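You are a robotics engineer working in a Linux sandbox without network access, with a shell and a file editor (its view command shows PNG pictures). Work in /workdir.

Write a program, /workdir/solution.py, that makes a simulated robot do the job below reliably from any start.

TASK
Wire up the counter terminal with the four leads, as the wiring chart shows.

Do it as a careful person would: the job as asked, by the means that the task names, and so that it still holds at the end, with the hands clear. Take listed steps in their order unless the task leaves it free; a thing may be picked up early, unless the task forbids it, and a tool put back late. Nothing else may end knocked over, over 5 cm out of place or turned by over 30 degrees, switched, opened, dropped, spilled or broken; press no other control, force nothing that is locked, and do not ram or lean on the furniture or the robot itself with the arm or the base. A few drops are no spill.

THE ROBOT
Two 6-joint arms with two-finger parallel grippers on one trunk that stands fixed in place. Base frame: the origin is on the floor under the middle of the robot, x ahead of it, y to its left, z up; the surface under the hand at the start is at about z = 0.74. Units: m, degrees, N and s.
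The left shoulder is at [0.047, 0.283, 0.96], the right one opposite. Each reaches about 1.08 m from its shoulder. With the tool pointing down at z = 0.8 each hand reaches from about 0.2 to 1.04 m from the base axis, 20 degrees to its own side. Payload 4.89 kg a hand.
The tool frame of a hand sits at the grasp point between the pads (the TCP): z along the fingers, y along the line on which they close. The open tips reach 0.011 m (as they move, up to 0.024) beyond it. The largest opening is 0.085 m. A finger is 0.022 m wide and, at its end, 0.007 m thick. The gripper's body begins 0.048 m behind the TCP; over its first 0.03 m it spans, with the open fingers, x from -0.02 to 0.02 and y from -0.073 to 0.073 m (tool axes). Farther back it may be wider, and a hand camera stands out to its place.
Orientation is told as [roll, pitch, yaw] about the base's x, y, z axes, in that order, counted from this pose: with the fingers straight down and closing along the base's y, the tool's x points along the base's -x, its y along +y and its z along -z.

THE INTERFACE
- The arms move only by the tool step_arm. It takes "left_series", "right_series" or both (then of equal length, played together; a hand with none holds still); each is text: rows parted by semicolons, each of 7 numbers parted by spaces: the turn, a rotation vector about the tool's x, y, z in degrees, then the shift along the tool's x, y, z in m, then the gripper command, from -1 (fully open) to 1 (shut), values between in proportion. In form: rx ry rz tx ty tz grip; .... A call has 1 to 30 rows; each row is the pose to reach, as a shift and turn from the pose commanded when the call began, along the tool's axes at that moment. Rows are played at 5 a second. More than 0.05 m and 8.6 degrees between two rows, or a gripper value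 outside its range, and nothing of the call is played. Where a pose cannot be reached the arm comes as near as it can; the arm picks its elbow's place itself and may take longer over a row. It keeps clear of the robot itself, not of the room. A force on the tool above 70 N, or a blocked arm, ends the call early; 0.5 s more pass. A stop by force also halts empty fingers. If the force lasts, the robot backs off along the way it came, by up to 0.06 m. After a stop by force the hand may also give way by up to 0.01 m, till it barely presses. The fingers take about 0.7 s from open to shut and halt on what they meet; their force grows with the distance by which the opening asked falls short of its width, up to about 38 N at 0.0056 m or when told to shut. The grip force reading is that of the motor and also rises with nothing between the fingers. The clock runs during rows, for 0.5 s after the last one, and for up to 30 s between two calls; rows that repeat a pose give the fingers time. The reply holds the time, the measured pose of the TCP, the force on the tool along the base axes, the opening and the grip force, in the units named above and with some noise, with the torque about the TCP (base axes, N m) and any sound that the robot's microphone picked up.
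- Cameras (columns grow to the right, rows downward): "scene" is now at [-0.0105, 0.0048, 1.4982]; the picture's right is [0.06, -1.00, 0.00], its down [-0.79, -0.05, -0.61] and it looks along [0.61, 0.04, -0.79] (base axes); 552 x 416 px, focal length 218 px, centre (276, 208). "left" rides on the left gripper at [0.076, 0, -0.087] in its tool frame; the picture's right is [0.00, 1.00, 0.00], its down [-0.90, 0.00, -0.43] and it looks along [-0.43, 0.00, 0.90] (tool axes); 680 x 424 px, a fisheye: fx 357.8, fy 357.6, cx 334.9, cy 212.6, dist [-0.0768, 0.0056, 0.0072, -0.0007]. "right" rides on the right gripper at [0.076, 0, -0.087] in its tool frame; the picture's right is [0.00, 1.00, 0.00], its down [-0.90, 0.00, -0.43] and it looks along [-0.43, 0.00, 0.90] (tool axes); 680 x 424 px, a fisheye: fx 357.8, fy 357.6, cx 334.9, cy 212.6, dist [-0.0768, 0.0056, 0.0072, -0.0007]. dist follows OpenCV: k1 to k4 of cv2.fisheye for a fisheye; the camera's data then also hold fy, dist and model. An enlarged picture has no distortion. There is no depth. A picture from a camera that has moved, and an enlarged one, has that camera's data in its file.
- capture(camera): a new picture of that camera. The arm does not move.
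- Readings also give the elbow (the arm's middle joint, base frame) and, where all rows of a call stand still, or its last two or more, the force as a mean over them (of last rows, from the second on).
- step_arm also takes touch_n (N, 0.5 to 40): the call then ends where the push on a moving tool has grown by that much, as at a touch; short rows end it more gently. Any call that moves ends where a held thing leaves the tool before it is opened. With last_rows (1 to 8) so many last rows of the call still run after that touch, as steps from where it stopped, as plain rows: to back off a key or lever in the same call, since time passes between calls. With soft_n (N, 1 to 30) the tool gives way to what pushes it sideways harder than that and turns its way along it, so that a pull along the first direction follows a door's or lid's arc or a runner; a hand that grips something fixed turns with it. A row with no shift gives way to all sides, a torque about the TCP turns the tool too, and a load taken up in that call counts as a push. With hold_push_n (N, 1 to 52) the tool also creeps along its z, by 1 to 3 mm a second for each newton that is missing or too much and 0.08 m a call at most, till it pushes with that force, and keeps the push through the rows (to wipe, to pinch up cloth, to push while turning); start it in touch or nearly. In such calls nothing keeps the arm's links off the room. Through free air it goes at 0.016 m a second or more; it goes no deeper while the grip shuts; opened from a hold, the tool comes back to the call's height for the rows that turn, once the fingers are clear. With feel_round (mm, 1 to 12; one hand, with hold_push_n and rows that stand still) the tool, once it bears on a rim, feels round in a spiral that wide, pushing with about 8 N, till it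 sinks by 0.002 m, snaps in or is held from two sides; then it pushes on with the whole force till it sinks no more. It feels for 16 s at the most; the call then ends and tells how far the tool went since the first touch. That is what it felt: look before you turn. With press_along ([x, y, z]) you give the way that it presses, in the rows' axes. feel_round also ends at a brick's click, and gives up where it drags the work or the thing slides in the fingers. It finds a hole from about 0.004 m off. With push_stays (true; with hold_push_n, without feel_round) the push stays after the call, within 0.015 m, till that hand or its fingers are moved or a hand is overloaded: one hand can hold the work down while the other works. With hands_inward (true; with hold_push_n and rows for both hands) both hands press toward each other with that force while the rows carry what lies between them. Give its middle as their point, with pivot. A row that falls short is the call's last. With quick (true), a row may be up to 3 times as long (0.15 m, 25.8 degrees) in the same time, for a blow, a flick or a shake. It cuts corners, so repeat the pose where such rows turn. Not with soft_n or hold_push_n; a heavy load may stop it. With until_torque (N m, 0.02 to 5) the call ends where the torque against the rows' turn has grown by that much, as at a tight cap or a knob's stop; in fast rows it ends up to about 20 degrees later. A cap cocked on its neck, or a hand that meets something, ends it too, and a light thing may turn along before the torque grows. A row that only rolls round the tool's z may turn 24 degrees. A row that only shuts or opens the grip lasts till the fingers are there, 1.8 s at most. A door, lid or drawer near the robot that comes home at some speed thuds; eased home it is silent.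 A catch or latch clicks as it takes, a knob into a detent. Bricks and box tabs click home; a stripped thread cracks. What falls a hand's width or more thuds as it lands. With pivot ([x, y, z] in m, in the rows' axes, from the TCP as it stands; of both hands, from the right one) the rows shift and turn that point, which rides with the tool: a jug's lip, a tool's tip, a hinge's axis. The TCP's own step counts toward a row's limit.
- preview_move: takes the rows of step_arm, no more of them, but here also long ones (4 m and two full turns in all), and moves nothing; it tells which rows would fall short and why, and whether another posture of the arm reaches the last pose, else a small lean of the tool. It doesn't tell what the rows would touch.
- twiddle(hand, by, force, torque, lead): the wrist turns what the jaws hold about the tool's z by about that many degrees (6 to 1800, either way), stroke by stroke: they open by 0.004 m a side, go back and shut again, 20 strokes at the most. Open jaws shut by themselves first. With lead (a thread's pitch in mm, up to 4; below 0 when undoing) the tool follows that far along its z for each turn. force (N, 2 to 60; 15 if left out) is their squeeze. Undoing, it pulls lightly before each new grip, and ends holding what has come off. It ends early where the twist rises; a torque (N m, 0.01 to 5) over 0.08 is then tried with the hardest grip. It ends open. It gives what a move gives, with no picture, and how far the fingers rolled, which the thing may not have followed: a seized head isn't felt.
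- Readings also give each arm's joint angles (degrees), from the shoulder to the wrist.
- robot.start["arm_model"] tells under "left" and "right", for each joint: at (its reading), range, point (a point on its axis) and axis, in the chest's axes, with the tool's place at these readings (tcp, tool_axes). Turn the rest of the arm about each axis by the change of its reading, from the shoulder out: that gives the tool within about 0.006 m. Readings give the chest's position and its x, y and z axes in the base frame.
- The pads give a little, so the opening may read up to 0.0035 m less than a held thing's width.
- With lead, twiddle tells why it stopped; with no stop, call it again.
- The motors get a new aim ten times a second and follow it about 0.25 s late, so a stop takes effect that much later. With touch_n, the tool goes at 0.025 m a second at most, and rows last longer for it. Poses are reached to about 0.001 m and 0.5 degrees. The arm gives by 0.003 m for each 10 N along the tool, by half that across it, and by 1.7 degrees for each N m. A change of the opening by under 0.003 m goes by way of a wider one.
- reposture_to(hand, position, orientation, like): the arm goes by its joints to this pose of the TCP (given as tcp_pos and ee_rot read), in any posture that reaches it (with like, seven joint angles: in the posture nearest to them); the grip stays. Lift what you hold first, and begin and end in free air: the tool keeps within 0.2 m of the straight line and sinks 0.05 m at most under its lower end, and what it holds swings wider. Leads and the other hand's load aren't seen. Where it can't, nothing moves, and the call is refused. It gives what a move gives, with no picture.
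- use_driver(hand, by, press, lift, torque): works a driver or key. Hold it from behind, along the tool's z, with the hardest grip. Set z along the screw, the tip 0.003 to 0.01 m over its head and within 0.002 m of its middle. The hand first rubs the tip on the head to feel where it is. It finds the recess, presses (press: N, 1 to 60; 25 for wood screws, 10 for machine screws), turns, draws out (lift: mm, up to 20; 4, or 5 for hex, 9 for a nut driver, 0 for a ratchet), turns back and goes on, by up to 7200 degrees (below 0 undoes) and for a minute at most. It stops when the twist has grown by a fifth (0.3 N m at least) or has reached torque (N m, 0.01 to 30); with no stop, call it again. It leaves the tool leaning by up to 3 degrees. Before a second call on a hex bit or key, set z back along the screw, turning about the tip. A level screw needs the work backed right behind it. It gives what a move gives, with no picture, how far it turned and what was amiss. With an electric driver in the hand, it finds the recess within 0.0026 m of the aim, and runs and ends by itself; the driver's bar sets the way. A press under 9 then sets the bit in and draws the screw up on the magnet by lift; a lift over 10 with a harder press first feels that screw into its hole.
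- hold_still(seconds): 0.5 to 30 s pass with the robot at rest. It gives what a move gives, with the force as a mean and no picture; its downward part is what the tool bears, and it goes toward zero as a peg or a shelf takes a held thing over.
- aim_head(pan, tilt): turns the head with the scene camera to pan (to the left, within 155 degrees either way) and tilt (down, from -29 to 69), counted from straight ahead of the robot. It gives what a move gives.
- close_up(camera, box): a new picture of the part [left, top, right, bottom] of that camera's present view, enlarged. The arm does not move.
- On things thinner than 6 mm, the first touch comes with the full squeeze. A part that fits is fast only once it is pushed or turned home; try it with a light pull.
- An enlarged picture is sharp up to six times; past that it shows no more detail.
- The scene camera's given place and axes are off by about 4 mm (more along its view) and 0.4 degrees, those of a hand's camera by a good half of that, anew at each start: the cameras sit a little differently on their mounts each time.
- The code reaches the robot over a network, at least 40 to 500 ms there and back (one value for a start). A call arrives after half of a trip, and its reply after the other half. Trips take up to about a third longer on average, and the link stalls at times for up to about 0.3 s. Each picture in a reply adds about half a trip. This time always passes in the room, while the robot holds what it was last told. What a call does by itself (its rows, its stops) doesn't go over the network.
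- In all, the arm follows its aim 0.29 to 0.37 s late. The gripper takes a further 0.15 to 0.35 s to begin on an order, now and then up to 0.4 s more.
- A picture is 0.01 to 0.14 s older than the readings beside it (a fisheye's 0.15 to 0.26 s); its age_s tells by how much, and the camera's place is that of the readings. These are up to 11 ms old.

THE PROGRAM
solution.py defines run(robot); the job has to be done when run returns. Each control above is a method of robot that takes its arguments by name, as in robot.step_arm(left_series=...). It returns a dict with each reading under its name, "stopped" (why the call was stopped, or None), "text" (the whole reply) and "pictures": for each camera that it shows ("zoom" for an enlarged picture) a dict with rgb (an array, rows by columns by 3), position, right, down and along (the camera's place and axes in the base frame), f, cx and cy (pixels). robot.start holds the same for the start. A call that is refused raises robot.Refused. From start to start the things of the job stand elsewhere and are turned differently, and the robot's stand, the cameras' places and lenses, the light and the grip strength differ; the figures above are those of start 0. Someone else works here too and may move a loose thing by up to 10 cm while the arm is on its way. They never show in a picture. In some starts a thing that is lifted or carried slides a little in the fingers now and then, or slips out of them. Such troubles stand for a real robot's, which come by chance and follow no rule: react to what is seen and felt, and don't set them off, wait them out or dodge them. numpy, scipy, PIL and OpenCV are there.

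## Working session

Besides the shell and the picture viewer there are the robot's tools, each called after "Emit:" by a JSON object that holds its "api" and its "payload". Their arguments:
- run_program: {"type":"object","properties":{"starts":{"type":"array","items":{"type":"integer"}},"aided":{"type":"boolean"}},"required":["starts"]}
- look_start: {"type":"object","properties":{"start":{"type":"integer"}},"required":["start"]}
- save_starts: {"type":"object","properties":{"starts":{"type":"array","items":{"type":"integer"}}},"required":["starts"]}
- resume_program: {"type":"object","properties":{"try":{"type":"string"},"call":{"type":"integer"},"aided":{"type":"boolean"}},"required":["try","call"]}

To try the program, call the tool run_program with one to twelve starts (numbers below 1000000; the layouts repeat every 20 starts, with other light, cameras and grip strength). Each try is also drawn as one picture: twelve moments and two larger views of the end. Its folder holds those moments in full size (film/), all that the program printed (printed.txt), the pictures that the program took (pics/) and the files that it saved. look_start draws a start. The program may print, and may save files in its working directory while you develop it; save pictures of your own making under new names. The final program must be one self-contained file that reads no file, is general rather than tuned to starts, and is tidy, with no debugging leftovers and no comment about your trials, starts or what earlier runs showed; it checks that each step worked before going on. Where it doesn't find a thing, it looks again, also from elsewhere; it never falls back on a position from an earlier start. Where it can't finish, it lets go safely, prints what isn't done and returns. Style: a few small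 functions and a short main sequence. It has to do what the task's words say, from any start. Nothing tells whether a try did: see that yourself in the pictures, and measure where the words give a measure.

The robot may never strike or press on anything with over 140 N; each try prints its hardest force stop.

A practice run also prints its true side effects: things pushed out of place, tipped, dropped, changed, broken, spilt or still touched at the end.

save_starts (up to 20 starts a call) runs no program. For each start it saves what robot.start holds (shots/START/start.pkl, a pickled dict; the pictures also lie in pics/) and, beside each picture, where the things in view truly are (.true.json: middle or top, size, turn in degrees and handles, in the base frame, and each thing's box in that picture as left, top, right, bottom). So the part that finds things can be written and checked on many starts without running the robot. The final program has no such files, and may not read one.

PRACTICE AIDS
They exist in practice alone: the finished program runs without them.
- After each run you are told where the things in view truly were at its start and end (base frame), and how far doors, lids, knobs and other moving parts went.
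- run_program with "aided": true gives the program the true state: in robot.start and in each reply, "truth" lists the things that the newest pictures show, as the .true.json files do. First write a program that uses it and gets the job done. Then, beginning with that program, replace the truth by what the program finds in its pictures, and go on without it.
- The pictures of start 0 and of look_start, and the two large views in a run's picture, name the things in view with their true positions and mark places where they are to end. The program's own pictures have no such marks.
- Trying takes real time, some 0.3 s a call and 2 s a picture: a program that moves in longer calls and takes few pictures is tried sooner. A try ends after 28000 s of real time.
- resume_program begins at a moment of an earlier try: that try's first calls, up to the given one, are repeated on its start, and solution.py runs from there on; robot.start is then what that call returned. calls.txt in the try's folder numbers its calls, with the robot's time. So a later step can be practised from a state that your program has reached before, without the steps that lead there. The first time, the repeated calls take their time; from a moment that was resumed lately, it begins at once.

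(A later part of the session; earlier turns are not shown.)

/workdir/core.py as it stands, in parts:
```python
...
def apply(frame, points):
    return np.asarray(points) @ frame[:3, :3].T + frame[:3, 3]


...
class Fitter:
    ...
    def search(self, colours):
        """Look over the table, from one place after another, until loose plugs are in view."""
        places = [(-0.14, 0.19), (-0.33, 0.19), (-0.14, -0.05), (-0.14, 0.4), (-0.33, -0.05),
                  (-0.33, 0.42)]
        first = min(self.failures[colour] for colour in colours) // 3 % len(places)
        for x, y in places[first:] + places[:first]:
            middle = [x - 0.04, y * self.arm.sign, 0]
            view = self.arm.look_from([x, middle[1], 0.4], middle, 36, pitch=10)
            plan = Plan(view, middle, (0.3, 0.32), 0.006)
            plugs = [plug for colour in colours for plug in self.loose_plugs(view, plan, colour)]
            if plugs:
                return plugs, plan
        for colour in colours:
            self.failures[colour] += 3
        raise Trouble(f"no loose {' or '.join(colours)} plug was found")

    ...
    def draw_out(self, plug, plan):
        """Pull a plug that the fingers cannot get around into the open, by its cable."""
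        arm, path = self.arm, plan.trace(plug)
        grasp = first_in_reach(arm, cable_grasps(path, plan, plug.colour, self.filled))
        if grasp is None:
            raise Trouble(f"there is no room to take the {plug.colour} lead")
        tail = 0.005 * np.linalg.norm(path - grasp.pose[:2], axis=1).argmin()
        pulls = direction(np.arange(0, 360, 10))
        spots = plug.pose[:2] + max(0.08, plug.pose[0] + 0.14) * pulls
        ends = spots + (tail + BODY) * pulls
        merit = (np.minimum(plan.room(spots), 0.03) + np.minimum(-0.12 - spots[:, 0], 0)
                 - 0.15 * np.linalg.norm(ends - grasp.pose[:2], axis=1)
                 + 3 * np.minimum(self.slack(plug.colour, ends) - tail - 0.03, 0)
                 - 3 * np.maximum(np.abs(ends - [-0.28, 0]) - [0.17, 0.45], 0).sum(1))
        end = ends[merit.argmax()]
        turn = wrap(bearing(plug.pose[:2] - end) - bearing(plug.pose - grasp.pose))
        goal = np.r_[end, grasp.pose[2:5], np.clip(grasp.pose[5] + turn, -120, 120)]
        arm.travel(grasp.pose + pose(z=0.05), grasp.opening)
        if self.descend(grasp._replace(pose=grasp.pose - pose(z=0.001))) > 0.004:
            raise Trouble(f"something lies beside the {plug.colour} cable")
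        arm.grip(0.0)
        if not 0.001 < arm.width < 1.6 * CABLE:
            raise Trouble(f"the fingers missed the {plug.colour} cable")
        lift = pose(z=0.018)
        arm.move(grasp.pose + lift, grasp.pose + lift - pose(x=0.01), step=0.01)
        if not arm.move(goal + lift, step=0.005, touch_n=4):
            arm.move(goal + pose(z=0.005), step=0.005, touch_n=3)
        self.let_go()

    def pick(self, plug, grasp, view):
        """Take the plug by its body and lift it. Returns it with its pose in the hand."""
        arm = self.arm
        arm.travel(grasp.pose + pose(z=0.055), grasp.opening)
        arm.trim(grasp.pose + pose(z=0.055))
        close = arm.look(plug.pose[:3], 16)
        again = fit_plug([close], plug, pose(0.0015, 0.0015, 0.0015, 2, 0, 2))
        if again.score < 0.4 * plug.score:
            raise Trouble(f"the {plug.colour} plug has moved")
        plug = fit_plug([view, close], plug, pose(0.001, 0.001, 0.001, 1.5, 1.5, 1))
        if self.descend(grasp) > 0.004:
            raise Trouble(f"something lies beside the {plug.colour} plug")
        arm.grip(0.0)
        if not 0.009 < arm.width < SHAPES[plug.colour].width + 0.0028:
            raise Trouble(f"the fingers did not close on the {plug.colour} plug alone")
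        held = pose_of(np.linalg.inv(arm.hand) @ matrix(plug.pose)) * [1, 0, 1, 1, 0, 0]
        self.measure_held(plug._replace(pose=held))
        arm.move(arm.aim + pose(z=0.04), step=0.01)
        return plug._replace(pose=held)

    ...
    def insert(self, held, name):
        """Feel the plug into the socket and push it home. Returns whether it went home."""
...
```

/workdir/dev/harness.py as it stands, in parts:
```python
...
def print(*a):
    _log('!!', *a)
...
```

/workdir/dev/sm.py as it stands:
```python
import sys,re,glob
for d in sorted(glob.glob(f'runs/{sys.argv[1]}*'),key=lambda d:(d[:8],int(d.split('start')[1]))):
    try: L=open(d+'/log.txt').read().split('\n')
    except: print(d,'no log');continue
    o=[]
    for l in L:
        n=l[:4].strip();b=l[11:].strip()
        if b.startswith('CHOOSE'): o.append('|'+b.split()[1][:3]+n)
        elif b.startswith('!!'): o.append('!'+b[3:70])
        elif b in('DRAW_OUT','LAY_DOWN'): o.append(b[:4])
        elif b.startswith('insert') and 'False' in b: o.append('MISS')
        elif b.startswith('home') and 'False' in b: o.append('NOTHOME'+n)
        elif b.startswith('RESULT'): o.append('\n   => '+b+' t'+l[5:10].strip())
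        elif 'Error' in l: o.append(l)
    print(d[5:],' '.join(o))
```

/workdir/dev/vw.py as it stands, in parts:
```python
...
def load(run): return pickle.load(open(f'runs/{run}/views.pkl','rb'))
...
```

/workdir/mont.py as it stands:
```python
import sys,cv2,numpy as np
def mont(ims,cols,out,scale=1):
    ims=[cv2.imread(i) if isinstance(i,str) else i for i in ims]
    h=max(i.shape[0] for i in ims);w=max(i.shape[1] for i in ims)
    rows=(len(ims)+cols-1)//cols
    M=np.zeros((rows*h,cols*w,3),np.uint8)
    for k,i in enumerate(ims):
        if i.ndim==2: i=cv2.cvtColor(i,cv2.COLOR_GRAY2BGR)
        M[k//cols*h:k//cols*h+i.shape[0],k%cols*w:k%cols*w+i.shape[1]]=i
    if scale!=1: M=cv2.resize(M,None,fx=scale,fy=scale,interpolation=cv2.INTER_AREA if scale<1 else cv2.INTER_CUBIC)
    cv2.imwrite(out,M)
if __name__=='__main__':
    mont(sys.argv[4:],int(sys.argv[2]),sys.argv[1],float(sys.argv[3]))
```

Emit:
{"api": "run_program", "payload": {"starts": [0,2,3,4,5,6,9,10], "aided": true}}

```text
start 0: the program ran to its end; ended at 777 s after 377 calls; force stops 0; side effects: none; picture: runs/012_start0/film.png
truly, at the start (base frame, m): black power lead middle [0.386, 0.222, 0.742]; black power plug middle [0.431, 0.086, 0.746], turned -152.0 degrees; black power plug middle [0.473, 0.109, 0.746], turned -152.0 degrees; blue network lead middle [0.705, 0.254, 0.742]; blue network plug middle [0.668, 0.136, 0.747], turned 154.0 degrees; blue network plug middle [0.711, 0.115, 0.747], turned 154.0 degrees; red video lead middle [0.697, -0.333, 0.742]; red video plug middle [0.665, -0.206, 0.746], turned 7.0 degrees; red video plug middle [0.712, -0.2, 0.746], turned 7.0 degrees; white printer lead middle [0.453, -0.168, 0.742]; white printer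 plug middle [0.445, -0.021, 0.746], turned -6.0 degrees; white printer plug middle [0.493, -0.026, 0.746], turned -6.0 degrees
truly, at the end (base frame, m): black power lead middle [0.586, 0.207, 0.761]; black power plug middle [0.713, 0.088, 0.781], turned -89.0 degrees; black power plug middle [0.713, 0.327, 0.781], turned -90.0 degrees; blue network lead middle [0.594, 0.126, 0.76]; blue network plug middle [0.715, 0.044, 0.781], turned -90.0 degrees; blue network plug middle [0.715, 0.235, 0.781], turned -90.0 degrees; red video lead middle [0.572, -0.215, 0.751]; red video plug middle [0.676, -0.196, 0.746], turned -99.0 degrees; red video plug middle [0.714, -0.2, 0.78], turned -90.0 degrees; white printer lead middle [0.582, -0.212, 0.761]; white printer plug middle [0.713, -0.088, 0.781], turned -90.0 degrees; white printer plug middle [0.713, -0.335, 0.781], turned -90.0 degrees

start 2: the program ran to its end; ended at 1412 s after 699 calls; force stops 1, the hardest at 70 N; side effects: none; picture: runs/012_start2/film.png
truly, at the start (base frame, m): black power lead middle [0.572, 0.185, 0.743]; black power plug middle [0.523, 0.051, 0.746], turned 170.0 degrees; black power plug middle [0.57, 0.042, 0.746], turned 175.0 degrees; blue network lead middle [0.598, 0.276, 0.743]; blue network plug middle [0.66, 0.156, 0.747], turned -143.0 degrees; blue network plug middle [0.697, 0.186, 0.747], turned -143.0 degrees; red video lead middle [0.544, -0.183, 0.742]; red video plug middle [0.558, -0.051, 0.746], turned -17.0 degrees; red video plug middle [0.604, -0.065, 0.746], turned -17.0 degrees; white printer lead middle [0.462, -0.177, 0.742]; white printer plug middle [0.424, -0.034, 0.746], turned 6.0 degrees; white printer plug middle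 [0.472, -0.03, 0.746], turned 6.0 degrees
truly, at the end (base frame, m): black power lead middle [0.603, 0.261, 0.755]; black power plug middle [0.707, 0.18, 0.748], turned -62.0 degrees; black power plug middle [0.713, 0.326, 0.78], turned -87.0 degrees; blue network lead middle [0.537, 0.237, 0.749]; blue network plug middle [0.574, 0.105, 0.747], turned -124.0 degrees; blue network plug middle [0.561, 0.168, 0.758], turned -171.0 degrees; red video lead middle [0.593, -0.1, 0.761]; red video plug middle [0.713, 0.0, 0.781], turned -90.0 degrees; red video plug middle [0.713, -0.2, 0.781], turned -91.0 degrees; white printer lead middle [0.582, -0.212, 0.76]; white printer plug middle [0.713, -0.088, 0.781], turned -90.0 degrees; white printer plug middle [0.713, -0.335, 0.78], turned -90.0 degrees

start 3: the program ran to its end; ended at 1206 s after 587 calls; force stops 0; side effects: none; picture: runs/012_start3/film.png
truly, at the start (base frame, m): black power lead middle [0.67, 0.189, 0.742]; black power plug middle [0.684, 0.051, 0.746], turned -173.0 degrees; black power plug middle [0.731, 0.057, 0.746], turned -173.0 degrees; blue network lead middle [0.773, 0.329, 0.742]; blue network plug middle [0.713, 0.211, 0.747], turned 159.0 degrees; blue network plug middle [0.757, 0.194, 0.747], turned 159.0 degrees; red video lead middle [0.742, -0.23, 0.742]; red video plug middle [0.712, -0.101, 0.746], turned 3.0 degrees; red video plug middle [0.76, -0.099, 0.746], turned 3.0 degrees; white printer lead middle [0.566, -0.237, 0.742]; white printer plug middle [0.6, -0.093, 0.746], turned -23.0 degrees; white printer plug middle [0.644, -0.111, 0.746], turned -23.0 degrees
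truly, at the end (base frame, m): black power lead middle [0.687, 0.209, 0.756]; black power plug middle [0.813, 0.089, 0.78], turned -91.0 degrees; black power plug middle [0.813, 0.327, 0.78], turned -90.0 degrees; blue network lead middle [0.705, 0.321, 0.757]; blue network plug middle [0.815, 0.235, 0.78], turned -90.0 degrees; blue network plug middle [0.648, 0.45, 0.75], turned 69.0 degrees; red video lead middle [0.694, -0.117, 0.76]; red video plug middle [0.813, 0.0, 0.781], turned -90.0 degrees; red video plug middle [0.812, -0.202, 0.78], turned -84.0 degrees; white printer lead middle [0.682, -0.21, 0.759]; white printer plug middle [0.813, -0.088, 0.78], turned -89.0 degrees; white printer plug middle [0.813, -0.334, 0.781], turned -91.0 degrees

start 4: the program ran to its end; ended at 673 s after 321 calls; force stops 0; side effects: none; picture: runs/012_start4/film.png
truly, at the start (base frame, m): black power lead middle [0.488, 0.139, 0.742]; black power plug middle [0.552, 0.011, 0.746], turned -144.0 degrees; black power plug middle [0.59, 0.04, 0.746], turned -144.0 degrees; blue network lead middle [0.591, 0.292, 0.742]; blue network plug middle [0.635, 0.165, 0.747], turned -151.0 degrees; blue network plug middle [0.677, 0.188, 0.747], turned -151.0 degrees; red video lead middle [0.671, -0.205, 0.742]; red video plug middle [0.592, -0.1, 0.746], turned 30.0 degrees; red video plug middle [0.634, -0.076, 0.746], turned 30.0 degrees; white printer lead middle [0.427, -0.219, 0.742]; white printer plug middle [0.481, -0.082, 0.746], turned -31.0 degrees; white printer plug middle [0.522, -0.106, 0.746], turned -31.0 degrees
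truly, at the end (base frame, m): black power lead middle [0.586, 0.208, 0.761]; black power plug middle [0.713, 0.088, 0.781], turned -90.0 degrees; black power plug middle [0.713, 0.327, 0.781], turned -90.0 degrees; blue network lead middle [0.592, 0.143, 0.76]; blue network plug middle [0.715, 0.044, 0.781], turned -92.0 degrees; blue network plug middle [0.715, 0.235, 0.781], turned -90.0 degrees; red video lead middle [0.593, -0.113, 0.76]; red video plug middle [0.713, 0.0, 0.781], turned -90.0 degrees; red video plug middle [0.712, -0.202, 0.78], turned -85.0 degrees; white printer lead middle [0.582, -0.212, 0.758]; white printer plug middle [0.713, -0.088, 0.78], turned -90.0 degrees; white printer plug middle [0.713, -0.335, 0.78], turned -90.0 degrees

start 5: the program ran to its end; ended at 543 s after 267 calls; force stops 0; side effects: none; picture: runs/012_start5/film.png
truly, at the start (base frame, m): black power lead middle [0.464, 0.188, 0.742]; black power plug middle [0.503, 0.05, 0.746], turned -154.0 degrees; black power plug middle [0.547, 0.071, 0.746], turned -154.0 degrees; blue network lead middle [0.647, 0.192, 0.742]; blue network plug middle [0.651, 0.058, 0.747], turned -168.0 degrees; blue network plug middle [0.698, 0.068, 0.747], turned -168.0 degrees; red video lead middle [0.624, -0.185, 0.742]; red video plug middle [0.579, -0.057, 0.746], turned -3.0 degrees; red video plug middle [0.627, -0.059, 0.746], turned -3.0 degrees; white printer lead middle [0.48, -0.291, 0.742]; white printer plug middle [0.542, -0.157, 0.746], turned -34.0 degrees; white printer plug middle [0.582, -0.184, 0.746], turned -34.0 degrees
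truly, at the end (base frame, m): black power lead middle [0.636, 0.208, 0.761]; black power plug middle [0.763, 0.088, 0.781], turned -90.0 degrees; black power plug middle [0.763, 0.327, 0.781], turned -90.0 degrees; blue network lead middle [0.642, 0.139, 0.76]; blue network plug middle [0.765, 0.044, 0.781], turned -90.0 degrees; blue network plug middle [0.765, 0.235, 0.78], turned -90.0 degrees; red video lead middle [0.645, -0.11, 0.762]; red video plug middle [0.763, 0.0, 0.781], turned -90.0 degrees; red video plug middle [0.763, -0.199, 0.781], turned -91.0 degrees; white printer lead middle [0.632, -0.212, 0.759]; white printer plug middle [0.763, -0.088, 0.781], turned -90.0 degrees; white printer plug middle [0.763, -0.335, 0.78], turned -90.0 degrees

start 6: the program ran to its end; ended at 1373 s after 722 calls; force stops 0; side effects: none; picture: runs/012_start6/film.png
truly, at the start (base frame, m): black power lead middle [0.613, 0.178, 0.742]; black power plug middle [0.544, 0.053, 0.746], turned 161.0 degrees; black power plug middle [0.589, 0.037, 0.746], turned 161.0 degrees; blue network lead middle [0.701, 0.334, 0.742]; blue network plug middle [0.673, 0.203, 0.747], turned 178.0 degrees; blue network plug middle [0.721, 0.201, 0.747], turned 178.0 degrees; red video lead middle [0.678, -0.294, 0.742]; red video plug middle [0.638, -0.168, 0.746], turned 7.0 degrees; red video plug middle [0.686, -0.162, 0.746], turned 7.0 degrees; white printer lead middle [0.615, -0.155, 0.742]; white printer plug middle [0.67, -0.054, 0.746], turned 6.0 degrees; white printer plug middle [0.718, -0.049, 0.746], turned 6.0 degrees
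truly, at the end (base frame, m): black power lead middle [0.636, 0.208, 0.761]; black power plug middle [0.763, 0.088, 0.781], turned -90.0 degrees; black power plug middle [0.763, 0.327, 0.781], turned -90.0 degrees; blue network lead middle [0.642, 0.149, 0.758]; blue network plug middle [0.765, 0.045, 0.78], turned -92.0 degrees; blue network plug middle [0.765, 0.235, 0.78], turned -90.0 degrees; red video lead middle [0.611, -0.098, 0.755]; red video plug middle [0.763, -0.001, 0.78], turned -87.0 degrees; red video plug middle [0.685, -0.237, 0.746], turned -129.0 degrees; white printer lead middle [0.596, -0.139, 0.752]; white printer plug middle [0.548, -0.148, 0.748], turned -147.0 degrees; white printer plug middle [0.739, -0.299, 0.747], turned -99.0 degrees

start 9: the program ran to its end; ended at 1000 s after 585 calls; force stops 0; side effects: none; picture: runs/012_start9/film.png
truly, at the start (base frame, m): black power lead middle [0.552, 0.222, 0.742]; black power plug middle [0.461, 0.112, 0.746], turned 150.0 degrees; black power plug middle [0.502, 0.088, 0.746], turned 150.0 degrees; blue network lead middle [0.693, 0.341, 0.742]; blue network plug middle [0.643, 0.221, 0.747], turned 158.0 degrees; blue network plug middle [0.688, 0.203, 0.747], turned 158.0 degrees; red video lead middle [0.699, -0.204, 0.742]; red video plug middle [0.657, -0.081, 0.746], turned 14.0 degrees; red video plug middle [0.704, -0.069, 0.746], turned 14.0 degrees; white printer lead middle [0.508, -0.173, 0.742]; white printer plug middle [0.458, -0.034, 0.746], turned 11.0 degrees; white printer plug middle [0.505, -0.025, 0.746], turned 11.0 degrees
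truly, at the end (base frame, m): black power lead middle [0.677, 0.217, 0.766]; black power plug middle [0.713, 0.088, 0.781], turned -90.0 degrees; black power plug middle [0.713, 0.327, 0.781], turned -90.0 degrees; blue network lead middle [0.52, 0.199, 0.754]; blue network plug middle [0.476, 0.094, 0.748], turned -135.0 degrees; blue network plug middle [0.715, 0.235, 0.78], turned 90.0 degrees; red video lead middle [0.593, -0.101, 0.759]; red video plug middle [0.713, -0.001, 0.78], turned -88.0 degrees; red video plug middle [0.713, -0.2, 0.781], turned -91.0 degrees; white printer lead middle [0.582, -0.212, 0.759]; white printer plug middle [0.713, -0.088, 0.781], turned -90.0 degrees; white printer plug middle [0.713, -0.335, 0.78], turned -90.0 degrees

start 10: the program ran to its end; ended at 524 s after 277 calls; force stops 0; side effects: none; picture: runs/012_start10/film.png
truly, at the start (base frame, m): black power lead middle [0.546, 0.076, 0.742]; black power plug middle [0.548, -0.067, 0.746], turned -169.0 degrees; black power plug middle [0.595, -0.058, 0.746], turned -169.0 degrees; blue network lead middle [0.804, 0.137, 0.742]; blue network plug middle [0.772, 0.015, 0.747], turned 162.0 degrees; blue network plug middle [0.817, 0.0, 0.747], turned 162.0 degrees; red video lead middle [0.644, -0.329, 0.745]; red video plug middle [0.696, -0.206, 0.746], turned -35.0 degrees; red video plug middle [0.735, -0.234, 0.746], turned -34.0 degrees; white printer lead middle [0.609, -0.32, 0.742]; white printer plug middle [0.534, -0.193, 0.746], turned 17.0 degrees; white printer plug middle [0.579, -0.174, 0.746], turned 21.0 degrees
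truly, at the end (base frame, m): black power lead middle [0.687, 0.108, 0.76]; black power plug middle [0.813, -0.012, 0.781], turned -90.0 degrees; black power plug middle [0.814, 0.227, 0.781], turned -90.0 degrees; blue network lead middle [0.804, 0.137, 0.742]; blue network plug middle [0.772, 0.015, 0.747], turned 162.0 degrees; blue network plug middle [0.817, 0.0, 0.747], turned 162.0 degrees; red video lead middle [0.693, -0.2, 0.761]; red video plug middle [0.813, -0.1, 0.781], turned -90.0 degrees; red video plug middle [0.813, -0.3, 0.781], turned -91.0 degrees; white printer lead middle [0.682, -0.311, 0.76]; white printer plug middle [0.813, -0.188, 0.781], turned -90.0 degrees; white printer plug middle [0.813, -0.435, 0.781], turned -90.0 degrees
```

```bash
cd /workdir && python3 dev/sm.py 012 | sed 's/something lies beside the/beside/g; s/the fingers did not close on the/notalone/g; s/there is no room to take the/noroom/g; s/ plug was found//g'
```

```text
012_start0 |blu32 DRAW |blu51 |blu76 |bla105 |bla131 |red159 DRAW |red178 |red206 DRAW !noroom red lead |red211 DRAW !noroom red lead |red216 DRAW !noroom red lead |red221 DRAW !noroom red lead |whi226 |whi252 |red283 DRAW !noroom red lead |red290 DRAW !noroom red lead |red295 DRAW !noroom red lead |red300 DRAW !noroom red lead |red305 DRAW !noroom red lead |red310 DRAW !noroom red lead |red315 DRAW !noroom red lead |red320 DRAW !noroom red lead !Not done: the red lead is not in terminal VIDEO. 
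   => RESULT 7 real 740 cpu 43 t777
012_start2 |blu32 |blu60 |bla87 |bla116 MISS MISS LAY_ |bla157 |red184 |red212 |whi237 |whi266 NOTHOME293 NOTHOME295 |blu311 DRAW |blu328 !the left hand fell short of its goal !the left hand fell short of its goal |blu348 LAY_ |blu369 DRAW !beside blue cable |blu383 !notalone blue plug alone |blu402 !notalone blue plug alone |blu419 !the blue plug has moved |blu432 DRAW !the fingers missed the blue cable |blu446 !notalone blue plug alone |blu461 !notalone blue plug alone |blu476 !notalone blue plug alone |blu491 DRAW !the fingers missed the blue cable NOTHOME509 |bla521 !notalone black plug alone |bla536 !notalone black plug alone |bla551 !notalone black plug alone |bla566 !the black plug is no longer where it was |bla571 DRAW !the fingers missed the black cable |bla588 !the black plug is no longer where it was |bla593 !notalone black plug alone |bla609 DRAW !the fingers missed the black cable |bla623 !notalone black plug alone |bla640 !notalone black plug alone |bla657 !notalone black plug alone |bla672 DRAW !the fingers missed the black cable !Not done: the blue lead is not in router LAN. !Not done: the black lead is not in terminal DC IN. !Not done: the blue lead is not in terminal NET. 
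   => RESULT 5 real 1572 cpu 61 t1411
012_start3 |blu32 LAY_ |blu54 |blu80 |bla106 |bla130 |red156 |red182 |whi206 |whi233 NOTHOME263 NOTHOME265 NOTHOME273 |blu282 !the left hand fell short of its goal |blu301 MISS MISS LAY_ |blu337 |blu362 !notalone blue plug alone |blu378 !notalone blue plug alone |blu395 !notalone blue plug alone |blu412 DRAW |blu429 !notalone blue plug alone |blu447 !notalone blue plug alone !the left hand fell short of its goal !the left hand fell short of its goal !the left hand fell short of its goal |blu470 !notalone blue plug alone |blu487 !notalone blue plug alone |blu505 DRAW |red523 NOTHOME581 !Not done: the red lead is not in screen VIDEO. !Not done: the blue lead is not in terminal NET. 
   => RESULT 6 real 1174 cpu 49 t1205
012_start4 |blu32 |blu59 |bla83 |bla108 |red135 |red165 |whi191 !notalone white plug alone |whi206 |whi232 NOTHOME270 |red278 
   => RESULT 8 real 639 cpu 28 t672
012_start5 |blu32 |blu58 |bla86 |bla112 |red140 |red168 |whi194 |whi220 
   => RESULT 8 real 478 cpu 24 t542
012_start6 |blu32 |blu59 |bla89 |bla120 |red149 |red179 |whi205 DRAW |whi220 |whi247 DRAW |whi263 NOTHOME302 NOTHOME304 |red312 !stopped in row 3 (right hand): the held thing left the tool; the co |red330 |red360 NOTHOME405 |whi411 MISS MISS LAY_ |whi446 MISS MISS LAY_ |whi483 MISS MISS LAY_ |whi521 DRAW !noroom white lead |whi528 !the right hand fell short of its goal |whi533 MISS MISS LAY_ |whi569 MISS MISS LAY_ |whi607 DRAW |whi624 LAY_ !stopped in row 4 (right hand): the held thing left the tool; the co |whi646 LAY_ |whi667 LAY_ |whi690 DRAW NOTHOME718 NOTHOME720 !Not done: the white lead is not in printer USB. !Not done: the red lead is not in screen VIDEO. !Not done: the white lead is not in terminal PRINT. 
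   => RESULT 5 real 1579 cpu 54 t1373
012_start9 |blu32 LAY_ |blu55 LAY_ |blu77 |blu104 LAY_ |blu125 LAY_ |blu146 LAY_ |blu167 DRAW |bla184 |bla212 |blu242 LAY_ |blu261 LAY_ |blu281 LAY_ |blu302 DRAW |blu319 LAY_ |blu342 LAY_ |blu362 LAY_ |blu381 DRAW |red399 DRAW |red418 |red448 |whi475 |whi506 !Not done: the blue lead is not in terminal NET. 
   => RESULT 7 real 993 cpu 50 t1000
012_start10 |blu32 !the left hand fell short of its goal |blu35 !the left hand fell short of its goal |blu38 !the left hand fell short of its goal |blu41 !the left hand fell short of its goal |bla44 |bla73 !the left hand fell short of its goal !the left hand fell short of its goal !the left hand fell short of its goal !the left hand fell short of its goal !the left hand fell short of its goal |blu107 !the left hand fell short of its goal |blu110 !the left hand fell short of its goal |blu113 !the left hand fell short of its goal |red118 |red148 |whi175 |whi202 !Not done: the blue lead is not in router LAN. !Not done: the blue lead is not in terminal NET. 
   => RESULT 6 real 434 cpu 29 t524
```

```bash
cd /workdir && for d in runs/012_*; do echo $d; grep -B1 "home.*False" $d/log.txt | grep fit | sed 's/moved \[[^]]*\]//; s/fit is_home//' | cut -c1-150; done; python3 - <<'E'
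import re,glob,numpy as np
for d in sorted(glob.glob('runs/012_*')):
    o=[]
    for l in open(d+'/log.txt'):
        m=re.search(r'measure_held \[(\d+)\] (\w+).*prior \[(.*)\]',l)
        if m:
            e=np.array(m[3].split(),float)
            if abs(e[0])>2.5 or abs(e[2])>2.5 or abs(e[3])>4 or abs(e[5])>4: o.append('%s v%s %s [%.0f %.0f %.0f %.0f]'%(l[:4].strip(),m[1],m[2][:3],*e[[0,2,3,5]]))
    print(d,'; '.join(o))
E
```

```text
runs/012_start0
runs/012_start10
runs/012_start2
 293   556    [67] blue  [-17.7 44.0 39.9 0.2 0.0 0.8]  sc 0.19 err [9.7 -51.5 33.2 0.2 0.0 26.8] h14
 295   558    [68] blue  [-17.4 236.8 39.3 0.3 0.0 -5.4]  sc 1.64 err [0.2 0.3 -0.4 0.3 0.0 -0.4] h14
 509   996    [113] black  [-18.1 88.3 39.9 -0.5 0.0 0.3]  sc 0.11 err [4.1 -91.5 32.2 -0.5 0.0 -27.7] h16
runs/012_start3
 263   539    [65] blue  [-17.2 236.9 39.0 -0.9 0.0 -5.1]  sc 1.63 err [0.3 0.9 -0.7 -0.9 0.0 -0.0] h14
 265   543    [66] blue  [-17.9 44.2 40.0 0.5 0.0 0.5]  sc 0.19 err [52.5 -83.2 33.3 0.5 0.0 41.5] h14
 273   560    [69] red  [-13.9 0.2 39.6 1.7 0.0 0.4]  sc 0.06 err [77.9 138.3 33.9 1.7 0.0 -33.6] h12
 581  1193    [131] red  [-16.6 -201.7 39.1 1.1 0.0 5.8]  sc 1.49 err [0.1 1.1 -0.7 1.1 0.0 -0.2] h12
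runs/012_start4
 270   567    [69] red  [-13.9 0.3 39.7 1.5 0.0 0.8]  sc 0.18 err [92.4 133.1 34.2 1.5 0.0 -41.3] h12
runs/012_start5
runs/012_start6
 302   546    [69] red  [-13.6 0.3 39.7 2.2 0.0 1.0]  sc 0.19 err [84.0 78.9 33.7 2.2 0.0 -51.1] h12
 304   549    [70] red  [-27.0 -199.7 39.7 0.1 0.0 5.2]  sc 0.59 err [-3.0 -1.3 33.7 0.1 0.0 -6.9] h12
 405   713    [95] white  [-14.0 -88.6 39.9 0.7 0.0 -2.4]  sc 0.14 err [8.4 -55.5 27.6 -27.3 0.0 -31.4] h34
 718  1366    [152] red  [-13.5 -200.0 40.0 2.4 0.0 0.5]  sc 0.14 err [79.7 37.8 33.9 2.4 0.0 39.5] h12
 720  1368    [153] white  [-16.0 -335.5 39.8 -0.0 0.0 -0.7]  sc 0.14 err [22.9 -36.5 32.7 -1.0 0.0 8.3] h14
runs/012_start9
runs/012_start0 193 v45 red [1 1 4 0]
runs/012_start10 
runs/012_start2 130 v34 bla [-1 -3 -13 0]; 134 v35 bla [-1 -2 -10 1]; 143 v36 bla [-1 -3 -9 -1]; 253 v59 whi [1 0 4 -0]; 341 v80 blu [-11 -28 4 0]; 359 v84 blu [2 -4 -8 91]
runs/012_start3 116 v32 bla [-3 1 -1 -1]; 119 v33 bla [-3 1 -2 -1]; 293 v76 blu [-9 -28 0 -1]; 312 v80 blu [-3 -27 -1 1]; 315 v81 blu [-7 -21 -52 -1]; 325 v82 blu [-7 -22 -52 -1]
runs/012_start4 217 v55 whi [-1 -2 5 0]; 220 v56 whi [-1 -2 5 0]
runs/012_start5 
runs/012_start6 422 v100 whi [-4 -6 -23 -7]; 425 v101 whi [-4 -6 -26 -0]; 433 v102 whi [-3 -5 -33 0]; 457 v106 whi [-3 -4 -25 -0]; 460 v107 whi [-2 -5 -25 -0]; 469 v108 whi [-2 -5 -25 0]; 495 v112 whi [-3 -5 -26 -1]; 498 v113 whi [-2 -5 -26 -0]; 508 v114 whi [-3 -5 -25 0]; 544 v122 whi [-3 -6 -16 -0]; 547 v123 whi [-3 -4 -15 0]; 556 v124 whi [-3 -5 -15 1]; 582 v128 whi [-6 -4 -27 -1]; 585 v129 whi [-7 -4 -27 0]; 593 v130 whi [-7 -4 -27 0]; 637 v136 whi [2 -5 -13 90]; 659 v140 whi [0 -3 36 148]; 681 v144 whi [2 -2 -1 -83]
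runs/012_start9 68 v20 blu [-0 -1 -0 82]; 87 v24 blu [-2 3 41 -180]; 90 v25 blu [-2 3 37 180]; 117 v30 blu [-0 -1 -3 84]; 138 v34 blu [-0 -2 -2 -174]; 159 v38 blu [1 -1 -1 13]; 253 v56 blu [1 -2 -2 31]; 273 v60 blu [-0 -2 -2 113]; 294 v64 blu [-0 -2 -1 127]; 332 v70 blu [-1 -2 -0 -150]; 354 v75 blu [-0 -1 -1 -57]; 373 v79 blu [0 -2 -1 154]
```

```bash
cd /workdir && cat > dev/lg.sh <<'E'
#!/bin/bash
# lg.sh run from to
awk -v a=$2 -v b=$3 '$1>=a && $1<=b' runs/$1/log.txt | sed -E "s/moved \[[^]]*\] //; s/the (left|right) tool went since the first touch/went/; s/stopped in row ([0-9]+) \((left|right) hand\)/stop\1/; s/it sank and bears again, or is held from two sides/sank/; s/\.0([] ])/\1/g; s/ +/ /g; s/'//g" | cut -c1-${4:-170}
E
chmod +x dev/lg.sh; dev/lg.sh 012_start4 180 270 | grep -v "fit inspect\|fit pick"; python3 - <<'E'
import sys;sys.path.insert(0,'.')
from dev.vw import *
V=load('012_start4')
for i,d in enumerate(V):
    if i>42: print(i,d['tag'],d['call'],[(np.round(1000*apply(d['frame'],t['centre'])).astype(int).tolist(),t['yaw']) for t in d['truth'] if 'red' in t['name'] and 'plug' in t['name']])
    if i>66:break
E
```

```text
 183 379 . [stop9: touch] [-0.7, -0.4, 0.9] [-34.8 -0.1 61.1] 0.0202
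 184 383 . [went: [0.0077, 0.0003, 0.0019], heard: snap, stop3: sank] [-1.0, -0.6, -0.2] [-24.9 0.5 62.8] 0.0202
 184 383 insert terminal VIDEO True [1.1 0.5 1.9 3.9 -0.4 -0.3]
 189 391 fit is_home [48] red [-15.3 -0.3 39.7 0.2 0 1] sc 1.59 err [0.7 -0.6 -0.7 -2.8 0 -0.1] h14
 189 391 home terminal VIDEO True
 191 395 search 49 [(white, [-249 -79 6 60], 0.98), (white, [-206 -102 6 60], 0.84)]
 191 395 CHOOSE white [-206 -102 6 0 0 60] printer USB {red: 0, white: 0}
 194 399 grasp 24 ([-208.4 -113.9 26.3 -20 0 84.1], 0.036, 2.0)
 201 415 . [heard: thud] [-0.5, -0.4, 2.4] [-208.9 -113 25.8] 0.0057
 201 415 shut 0.0057 [-208.9 -113 25.8 -20 -0.2 84.1]
 201 415 !! the fingers did not close on the white plug alone
 201 415 RECOVER
 202 417 . [] [-1.4, -1.1, 4.3] [-209.2 -113.3 25.9] 0.0161
 203 419 ended at [-209.8 -127.5 63.9 -20 0 84.1]
 206 425 search 52 [(white, [-250 -77 6 60], 1.0), (white, [-203 -67 6 80], 0.91)]
 206 425 CHOOSE white [-203 -67 6 0 0 80] printer USB {red: 0, white: 1}
 209 429 grasp 92 ([-202.4 -80.7 27.1 -20 0 70.2], 0.025, 0.0)
 216 445 shut 0.0166 [-202.1 -81.1 27.8 -20.1 -0.2 70.5]
 217 445 fit measure_held [55] white [3.9 0.1 -18.5 20.4 -0 0] sc 0.84 err [0.2 -0.3 1.1 5.3 -0 0.5] h16 prior [-1.4 -0.4 -2.1 5.1 -0 0.5]
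 218 448 picked [2.3 0 -21.7 20.2 -0 0] w 0.0166 43.6
 219 452 . [heard: pop] [2.0, 0.9, 0.6] [-162.6 -335 60.1] 0.0174
 220 452 fit measure_held [56] white [4 1.2 -18.8 20.3 -0 0] sc 0.76 err [0.9 1 1 4.8 0 0.1] h17 prior [-0.8 -0.2 -1.9 4.7 0 0.1]
 224 461 . [stop9: touch] [-2.0, 0.8, -0.6] [-34.2 -335.3 59.8] 0.0168
 225 469 . [went: [0.0096, 0.0004, -0.0034], heard: snap, stop3: sank] [-2.7, -0.6, 1.3] [-24.6 -334.5 56.6] 0.0168
 225 469 insert printer USB True [0 0.5 -3 2.7 -0.3 0.2]
 230 477 fit is_home [57] white [-13.9 -334.8 39.9 -0.2 0 1.3] sc 1.11 err [2 -0.1 0.4 0.8 0 1.3] h13
 230 477 home printer USB True
 232 481 search 58 [(white, [-250 -78 6 80], 0.92)]
 232 481 CHOOSE white [-250 -78 6 0 0 80] terminal PRINT {red: 0, white: 0}
 235 485 grasp 100 ([-249.7 -90.2 27.1 -20 0 72.3], 0.025, 0.0)
 242 501 shut 0.0168 [-248.7 -90.3 27.9 -20 -0.4 72.1]
 243 501 fit measure_held [61] white [3.1 -0.4 -23.5 21.5 -0 0] sc 0.89 err [0.9 0 1.2 1.5 -0.3 0.2] h12 prior [0.1 0.4 0.6 0.5 -0.3 0.2]
 244 503 picked [2.3 0 -24.1 20.5 -0 0] w 0.0168 43.9
 246 507 fit measure_held [62] white [3.6 -0.5 -23.4 22.4 0 0] sc 0.59 err [1.9 -0.1 1.3 2.6 0.1 -0.2] h13 prior [0.7 0.4 0.6 0.7 0.1 -0.2]
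 250 516 . [stop11: touch] [1.0, 0.1, -0.6] [-33 -87.9 61.1] 0.0168
 251 527 . [went: [0.0068, -0.0002, 0.0014], heard: snap, stop3: sank] [-1.3, -1.0, 0.9] [-24.8 -87.8 63] 0.0168
 251 527 insert terminal PRINT True [0.8 0.2 1.3 2.7 0.2 -0.2]
 256 535 fit is_home [63] white [-15.3 -88.1 39.7 -0.8 0 -0.1] sc 1.04 err [0.7 -0.3 0.2 -1.8 0 -0.2] h13
 256 535 home terminal PRINT True
 259 545 fit is_home [64] blue [-13.8 44.6 40 -1.2 0 -1.2] sc 1.61 err [2.2 0.3 -0.5 -2.2 0 0.7] h15
 259 545 home terminal NET True
 261 548 fit is_home [65] blue [-13.8 235 40 1 0 -0.9] sc 1.63 err [2.3 -0.2 -0.5 0 0 -0.9] h15
 261 548 home router LAN True
 263 551 fit is_home [66] black [-13.6 88 39 1.2 0 -0.2] sc 1.20 err [2.9 -0.3 -1.5 -1.8 0 -0.3] h16
 263 551 home terminal DC IN True
 265 555 fit is_home [67] black [-14 327.3 39.7 0.7 0 0.9] sc 1.14 err [2.6 0.1 -0.8 -1.3 0 0.9] h15
 265 555 home battery 12 V True
 268 564 fit is_home [68] red [-16.2 -202 40 -2.7 0 6] sc 1.47 err [0.8 -0.4 0.5 -2.7 0 -0.1] h12
 268 564 home screen VIDEO True
 270 567 fit is_home [69] red [-13.9 0.3 39.7 1.5 0 0.8] sc 0.18 err [92.4 133.1 34.2 1.5 0 -41.3] h12
 270 567 home terminal VIDEO False
43 search 165 [([-147, -135, 5], -25.0), ([-17, -200, 41], -90.0)]
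44 inspect 167 [([-147, -135, 5], -25.0), ([-17, -200, 41], -90.0)]
45 pick 172 [([-147, -135, 5], -25.0), ([-17, -200, 41], -90.0)]
46 measure_held 176 [([-146, -136, 5], -24.0), ([-17, -200, 41], -90.0)]
47 measure_held 179 [([-154, -1, 39], -89.0), ([-17, -200, 40], -90.0)]
48 is_home 189 [([-17, 0, 40], -89.0), ([-17, -200, 40], -91.0)]
49 search 191 [([-17, 0, 40], -89.0), ([-17, -200, 40], -91.0)]
50 inspect 193 [([-17, 0, 40], -89.0), ([-17, -200, 40], -91.0)]
51 pick 198 [([-17, 0, 40], -89.0), ([-17, -200, 40], -91.0)]
52 search 206 [([-17, -1, 39], -88.0), ([-17, -200, 40], -91.0)]
53 inspect 208 [([-17, -1, 39], -88.0), ([-17, -200, 40], -91.0)]
54 pick 213 [([-17, -1, 39], -88.0), ([-17, -200, 40], -91.0)]
55 measure_held 217 [([-17, -1, 39], -88.0), ([-17, -200, 40], -91.0)]
56 measure_held 220 [([-108, -139, 5], -35.0), ([-18, -203, 39], -82.0)]
57 is_home 230 [([-108, -139, 5], -35.0), ([-18, -202, 39], -84.0)]
58 search 232 [([-108, -139, 5], -35.0), ([-18, -202, 39], -84.0)]
59 inspect 234 [([-108, -139, 5], -35.0), ([-18, -202, 39], -84.0)]
60 pick 239 [([-108, -139, 5], -35.0), ([-18, -202, 39], -84.0)]
61 measure_held 243 [([-108, -139, 5], -35.0), ([-18, -202, 39], -84.0)]
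62 measure_held 246 [([-108, -137, 5], -42.0), ([-18, -202, 39], -84.0)]
63 is_home 256 [([-107, -134, 5], -48.0), ([-18, -202, 39], -84.0)]
64 is_home 259 [([-107, -134, 5], -48.0), ([-18, -202, 39], -84.0)]
65 is_home 261 [([-107, -134, 5], -48.0), ([-18, -202, 39], -84.0)]
66 is_home 263 [([-107, -134, 5], -48.0), ([-18, -202, 39], -84.0)]
67 is_home 265 [([-107, -134, 5], -48.0), ([-18, -202, 39], -84.0)]
```

```bash
cd /workdir && python3 dev/vw.py 3 0.7 012_start4 49n 50 51 52n 54 58n; for d in runs/012_*; do echo $d; grep -E "pop|left the tool" $d/log.txt | cut -c1-150; done
```

```text
runs/012_start0
runs/012_start10
runs/012_start2
 101   186    . ['heard: pop'] [0.4, -0.2, -1.0] [-164.9 326.8 59.5] 0.0132
 343   647    . ['heard: pop'] [-0.1, 0.2, 0.0] [-108.5 237.8 69.5] 0.0152
 365   684    . ['heard: pop'] [0.3, 0.2, -0.1] [-151.9 257.7 149.2] 0.0221
runs/012_start3
 118   240    . ['heard: pop'] [3.8, -2.8, 0.8] [-161.3 327.1 61.9] 0.0129
 220   441    . ['heard: pop'] [-0.3, 0.1, -0.4] [-166.1 -335.0 63.5] 0.0168
 313   630    . ['heard: pop'] [-8.5, 0.3, -2.5] [-29.4 236.6 69.5] 0.0147
runs/012_start4
 219   452    . ['heard: pop'] [2.0, 0.9, 0.6] [-162.6 -335.0 60.1] 0.0174
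runs/012_start5
runs/012_start6
 218   387    . ['heard: pop, pop'] [0.8, 0.1, -0.1] [-212.6 -129.7 151.0] 0.0164
 325   582    . ['stopped in row 3 (right hand): the held thing left the tool'] [0.1, -0.5, 0.2] [-56.6 -199.2 68.6] 0.0003
 325   582 !! stopped in row 3 (right hand): the held thing left the tool; the commanded pose is now the measured one
 375   659    . ['heard: pop'] [-0.2, -0.2, -0.7] [-160.5 0.8 62.9] 0.0199
 642  1227    . ['stopped in row 4 (right hand): the held thing left the tool'] [0.3, 0.0, 0.5] [-122.4 -128.0 38.2] 0.0197
 642  1227 !! stopped in row 4 (right hand): the held thing left the tool; the commanded pose is now the measured one
 700  1331    . ['heard: pop, pop', 'stopped in row 5 (right hand): touch'] [0.7, 0.3, -0.1] [-217.5 -167.9 41.4] 0.0035
runs/012_start9
```

View /workdir/v/a.png

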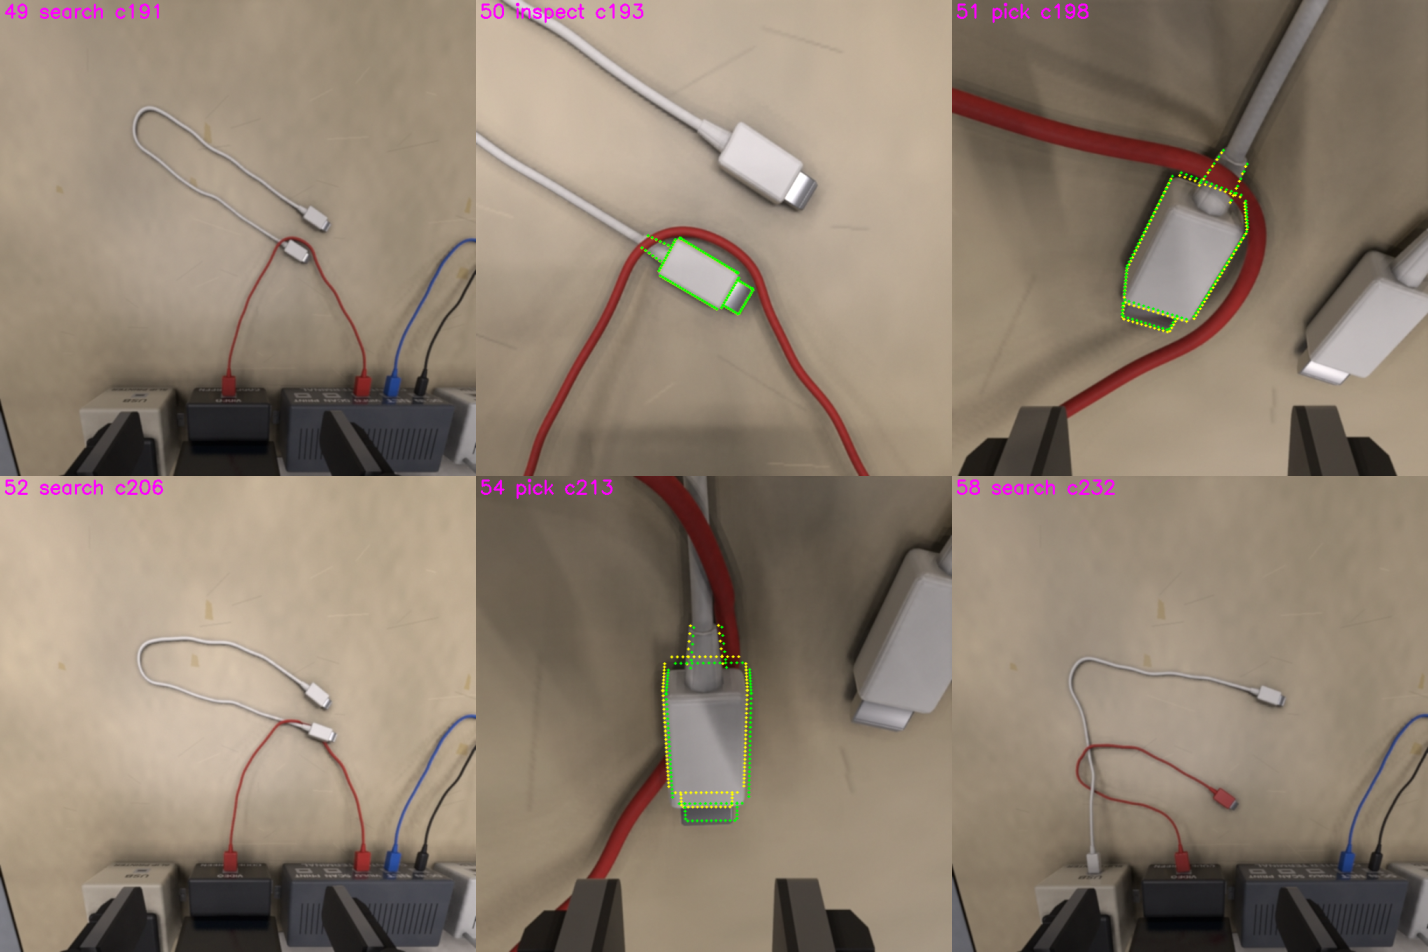

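```bash
cd /workdir && dev/lg.sh 012_start9 32 140 150 | grep -v "search\|ended\|picked"| cut -c1-140; python3 dev/vw.py 4 0.55 012_start9 13n 14 16n 18 22 27n 28 32
```

```text
 32 64 CHOOSE blue [-41 204 7 0 0 -110] router LAN {blue: 0, black: 0}
 34 68 fit inspect [14] blue [-41.6 204.1 4.3 0 0 -111.8] sc 1.82 err [-0.2 0.6 -3 0 0 0.2] h14
 34 68 fit inspect [14] blue SIDE [-41.9 204.4 7.2 0 0 -113.2] sc 1.55 err [-0.5 0.9 -0.1 0 0 -1.2] h14
 35 68 grasp 4 ([-47 208.4 28.9 0 15 -111.8], 0.024, 6.2)
 42 78 fit pick [15] blue [-41.4 201.3 4.1 1 0 -110.5] sc 1.43 err [-0 -2.2 -3.2 1 0 1.6] h14
 42 78 fit pick [14, 15] blue [-41.7 204 7.2 0.9 1.5 -111.6] sc 1.50 err [-0.3 0.5 -0.1 0.9 1.5 0.5] h14
 45 85 shut 0.0157 [-47.4 207.6 29.5 -0.1 15 -111.7]
 46 85 fit measure_held [16] blue [2.5 0.2 -23.2 1.5 0 0] sc 1.33 err [1.5 0.1 -1.2 1.5 15 0.3] h16 prior [0.2 -0.1 -1.3 1.1 15 0.3]
 47 86 LAY_DOWN
 50 95 . [stop9: touch] [-0.6, 1.0, 0.2] [-120.3 142.2 30.5] 0.0153
 55 102 CHOOSE blue [-75 220 7 0 0 -70] router LAN {blue: 1, black: 0}
 57 106 fit inspect [18] blue [-76.1 219.9 4.2 0 0 -72.6] sc 1.40 err [-0 0.8 -4 0 0 96.4] h15
 57 106 fit inspect [18] blue SIDE [-76.3 219.9 5.4 0 0 -72.9] sc 1.81 err [-0.2 0.8 -2.8 0 0 96.1] h15
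 58 106 grasp 81 ([-76.9 221.9 24.9 0 0 -72.9], 0.022, 0.0)
 64 115 fit pick [19] blue SIDE [-76 218.1 5.5 1.4 0 -73] sc 1.77 err [0.1 -1.1 -2.7 1.4 0 96] h15
 64 115 fit pick [18, 19] blue SIDE [-76.4 219.7 7.2 -0.5 0.7 -72.9] sc 1.72 err [-0.3 0.6 -1.1 -0.5 0.7 96.1] h15
 67 121 shut 0.0142 [-75.6 222.3 24.6 0.3 0.4 -72.6]
 68 121 fit measure_held [20] blue SIDE [3.1 0 -17.6 -1.4 0 0] sc 1.39 err [0.6 -0.6 -1.3 -1 -0.2 82.4] h15 prior [-0.2 -0.6 -1 -0.4 -0.2 82
 69 123 LAY_DOWN
 77 139 CHOOSE blue [-155 212 7 0 0 -40] router LAN {blue: 2, black: 0}
 79 142 fit inspect [22] blue [-155.5 211.2 8.6 0 0 -41.5] sc 1.03 err [-1.3 1.5 -2.6 7 0 -176.5] h24
 79 142 fit inspect [22] blue SIDE [-155.3 211.7 7.9 0 0 -43] sc 0.96 err [-1.1 2 -3.3 7 0 -177.9] h24
 80 142 grasp 20 ([-161.9 219.1 31 -20 0 -53.5], 0.028, 3.0)
 83 148 fit pick [23] blue [-155.2 210.3 10.7 -3.2 0 -42.1] sc 1.42 err [-0.9 0.6 -0.5 3.8 0 -177.1] h24
 83 148 fit pick [22, 23] blue [-155.6 210.9 11.5 -2.4 -4.3 -42.2] sc 1.29 err [-1.4 1.3 0.3 4.6 -4.3 -177.1] h24
 86 154 shut 0.0149 [-161.6 219 31.3 -20.1 0.3 -53.5]
 87 154 fit measure_held [24] blue [2.7 -0.1 -23.5 17.5 0 0] sc 1.15 err [-1.7 0.3 1.5 41.6 -0.4 -179.6] h18 prior [-1.7 0.4 3 41.4 -0.4 -17
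 90 159 fit measure_held [25] blue [2.9 0.2 -24 17.3 0 0] sc 1.37 err [-1.5 -0 1.4 37.1 -0.4 179.9] h16 prior [-1.8 -0.2 3.4 37.1 -0.4 179.9
 96 168 . [stop8: touch] [0.0, 0.0, 0.3] [-38.3 236.5 59.3] 0.015
 97 173 . [went: [0.0134, -0.0009, 0.0042], heard: snap, stop3: sank] [-2.1, -0.5, 0.5] [-23.8 235 64.2] 0.015
 97 173 insert router LAN True [0.3 0 3.9 4 0.3 0.2]
 102 179 fit is_home [26] blue [-14.9 235 39.4 0.2 0 -1] sc 1.55 err [-0.8 -0 -0.8 -0.8 0 179] h15
 102 179 home router LAN True
 104 182 CHOOSE blue [-242 212 7 0 0 -70] terminal NET {blue: 0, black: 0}
 106 186 fit inspect [28] blue [-240.2 211.2 6 0 0 -64.2] sc 1.37 err [-0.8 0.6 -3.3 1 0 -172.2] h18
 106 186 fit inspect [28] blue SIDE [-240.7 211.1 6.9 0 0 -65.4] sc 1.71 err [-1.2 0.6 -2.3 1 0 -173.4] h18
 107 186 grasp 68 ([-241.5 212.9 24.9 0 0 -65.4], 0.022, 0.0)
 113 194 fit pick [29] blue SIDE [-239.9 209.3 6.6 0.8 0 -66] sc 1.49 err [-0.5 -1.3 -2.7 1.8 0 -174] h18
 113 194 fit pick [28, 29] blue SIDE [-240.5 210.9 8.4 -0.9 1.8 -65.8] sc 1.54 err [-1 0.3 -0.8 0.1 1.8 -173.8] h18
 115 199 . [stop11: touch] [0.6, 0.2, 0.3] [-243.8 213.8 24.3] 0.022
 116 201 shut 0.0138 [-243.7 213.8 24.4 0 0 -65.2]
 117 201 fit measure_held [30] blue SIDE [5.1 0.1 -16.7 -1.4 0 -0] sc 1.39 err [0.8 -0.7 -1.6 -3.4 0 83.8] h17 prior [-0.2 -0.8 -0.8 -2.9 0 
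 118 203 LAY_DOWN
 125 218 CHOOSE blue [-173 93 7 0 0 -40] terminal NET {blue: 1, black: 0}
 127 222 fit inspect [32] blue [-171.9 94.2 6.3 0 0 -35.9] sc 1.28 err [-0.7 0.5 -3 0 0 -179.9] h17
 127 222 fit inspect [32] blue SIDE [-172.3 93.8 6.4 0 0 -36.9] sc 1.51 err [-1.1 0.1 -2.9 0 0 179.1] h17
 128 222 grasp 92 ([-173.9 95 24.9 0 0 -36.9], 0.022, 0.0)
 134 229 fit pick [33] blue SIDE [-171.9 93.7 8.5 -1.5 0 -37.9] sc 1.27 err [-0.7 -0 -0.8 -1.5 0 178.1] h17
 134 229 fit pick [32, 33] blue SIDE [-171.7 93.6 7.8 -1.6 2.2 -37.3] sc 1.41 err [-0.6 -0.2 -1.5 -1.6 2.2 178.7] h17
 137 236 shut 0.0139 [-172.5 94.9 26.1 0.2 0 -36.8]
 138 236 fit measure_held [34] blue SIDE [1.4 -0.1 -17.8 -2.7 0 -0] sc 1.40 err [-0.4 0.2 -1.1 -2.9 0 -173.8] h15 prior [-0.3 0.2 -1.5 -2 0 
 139 237 LAY_DOWN
```

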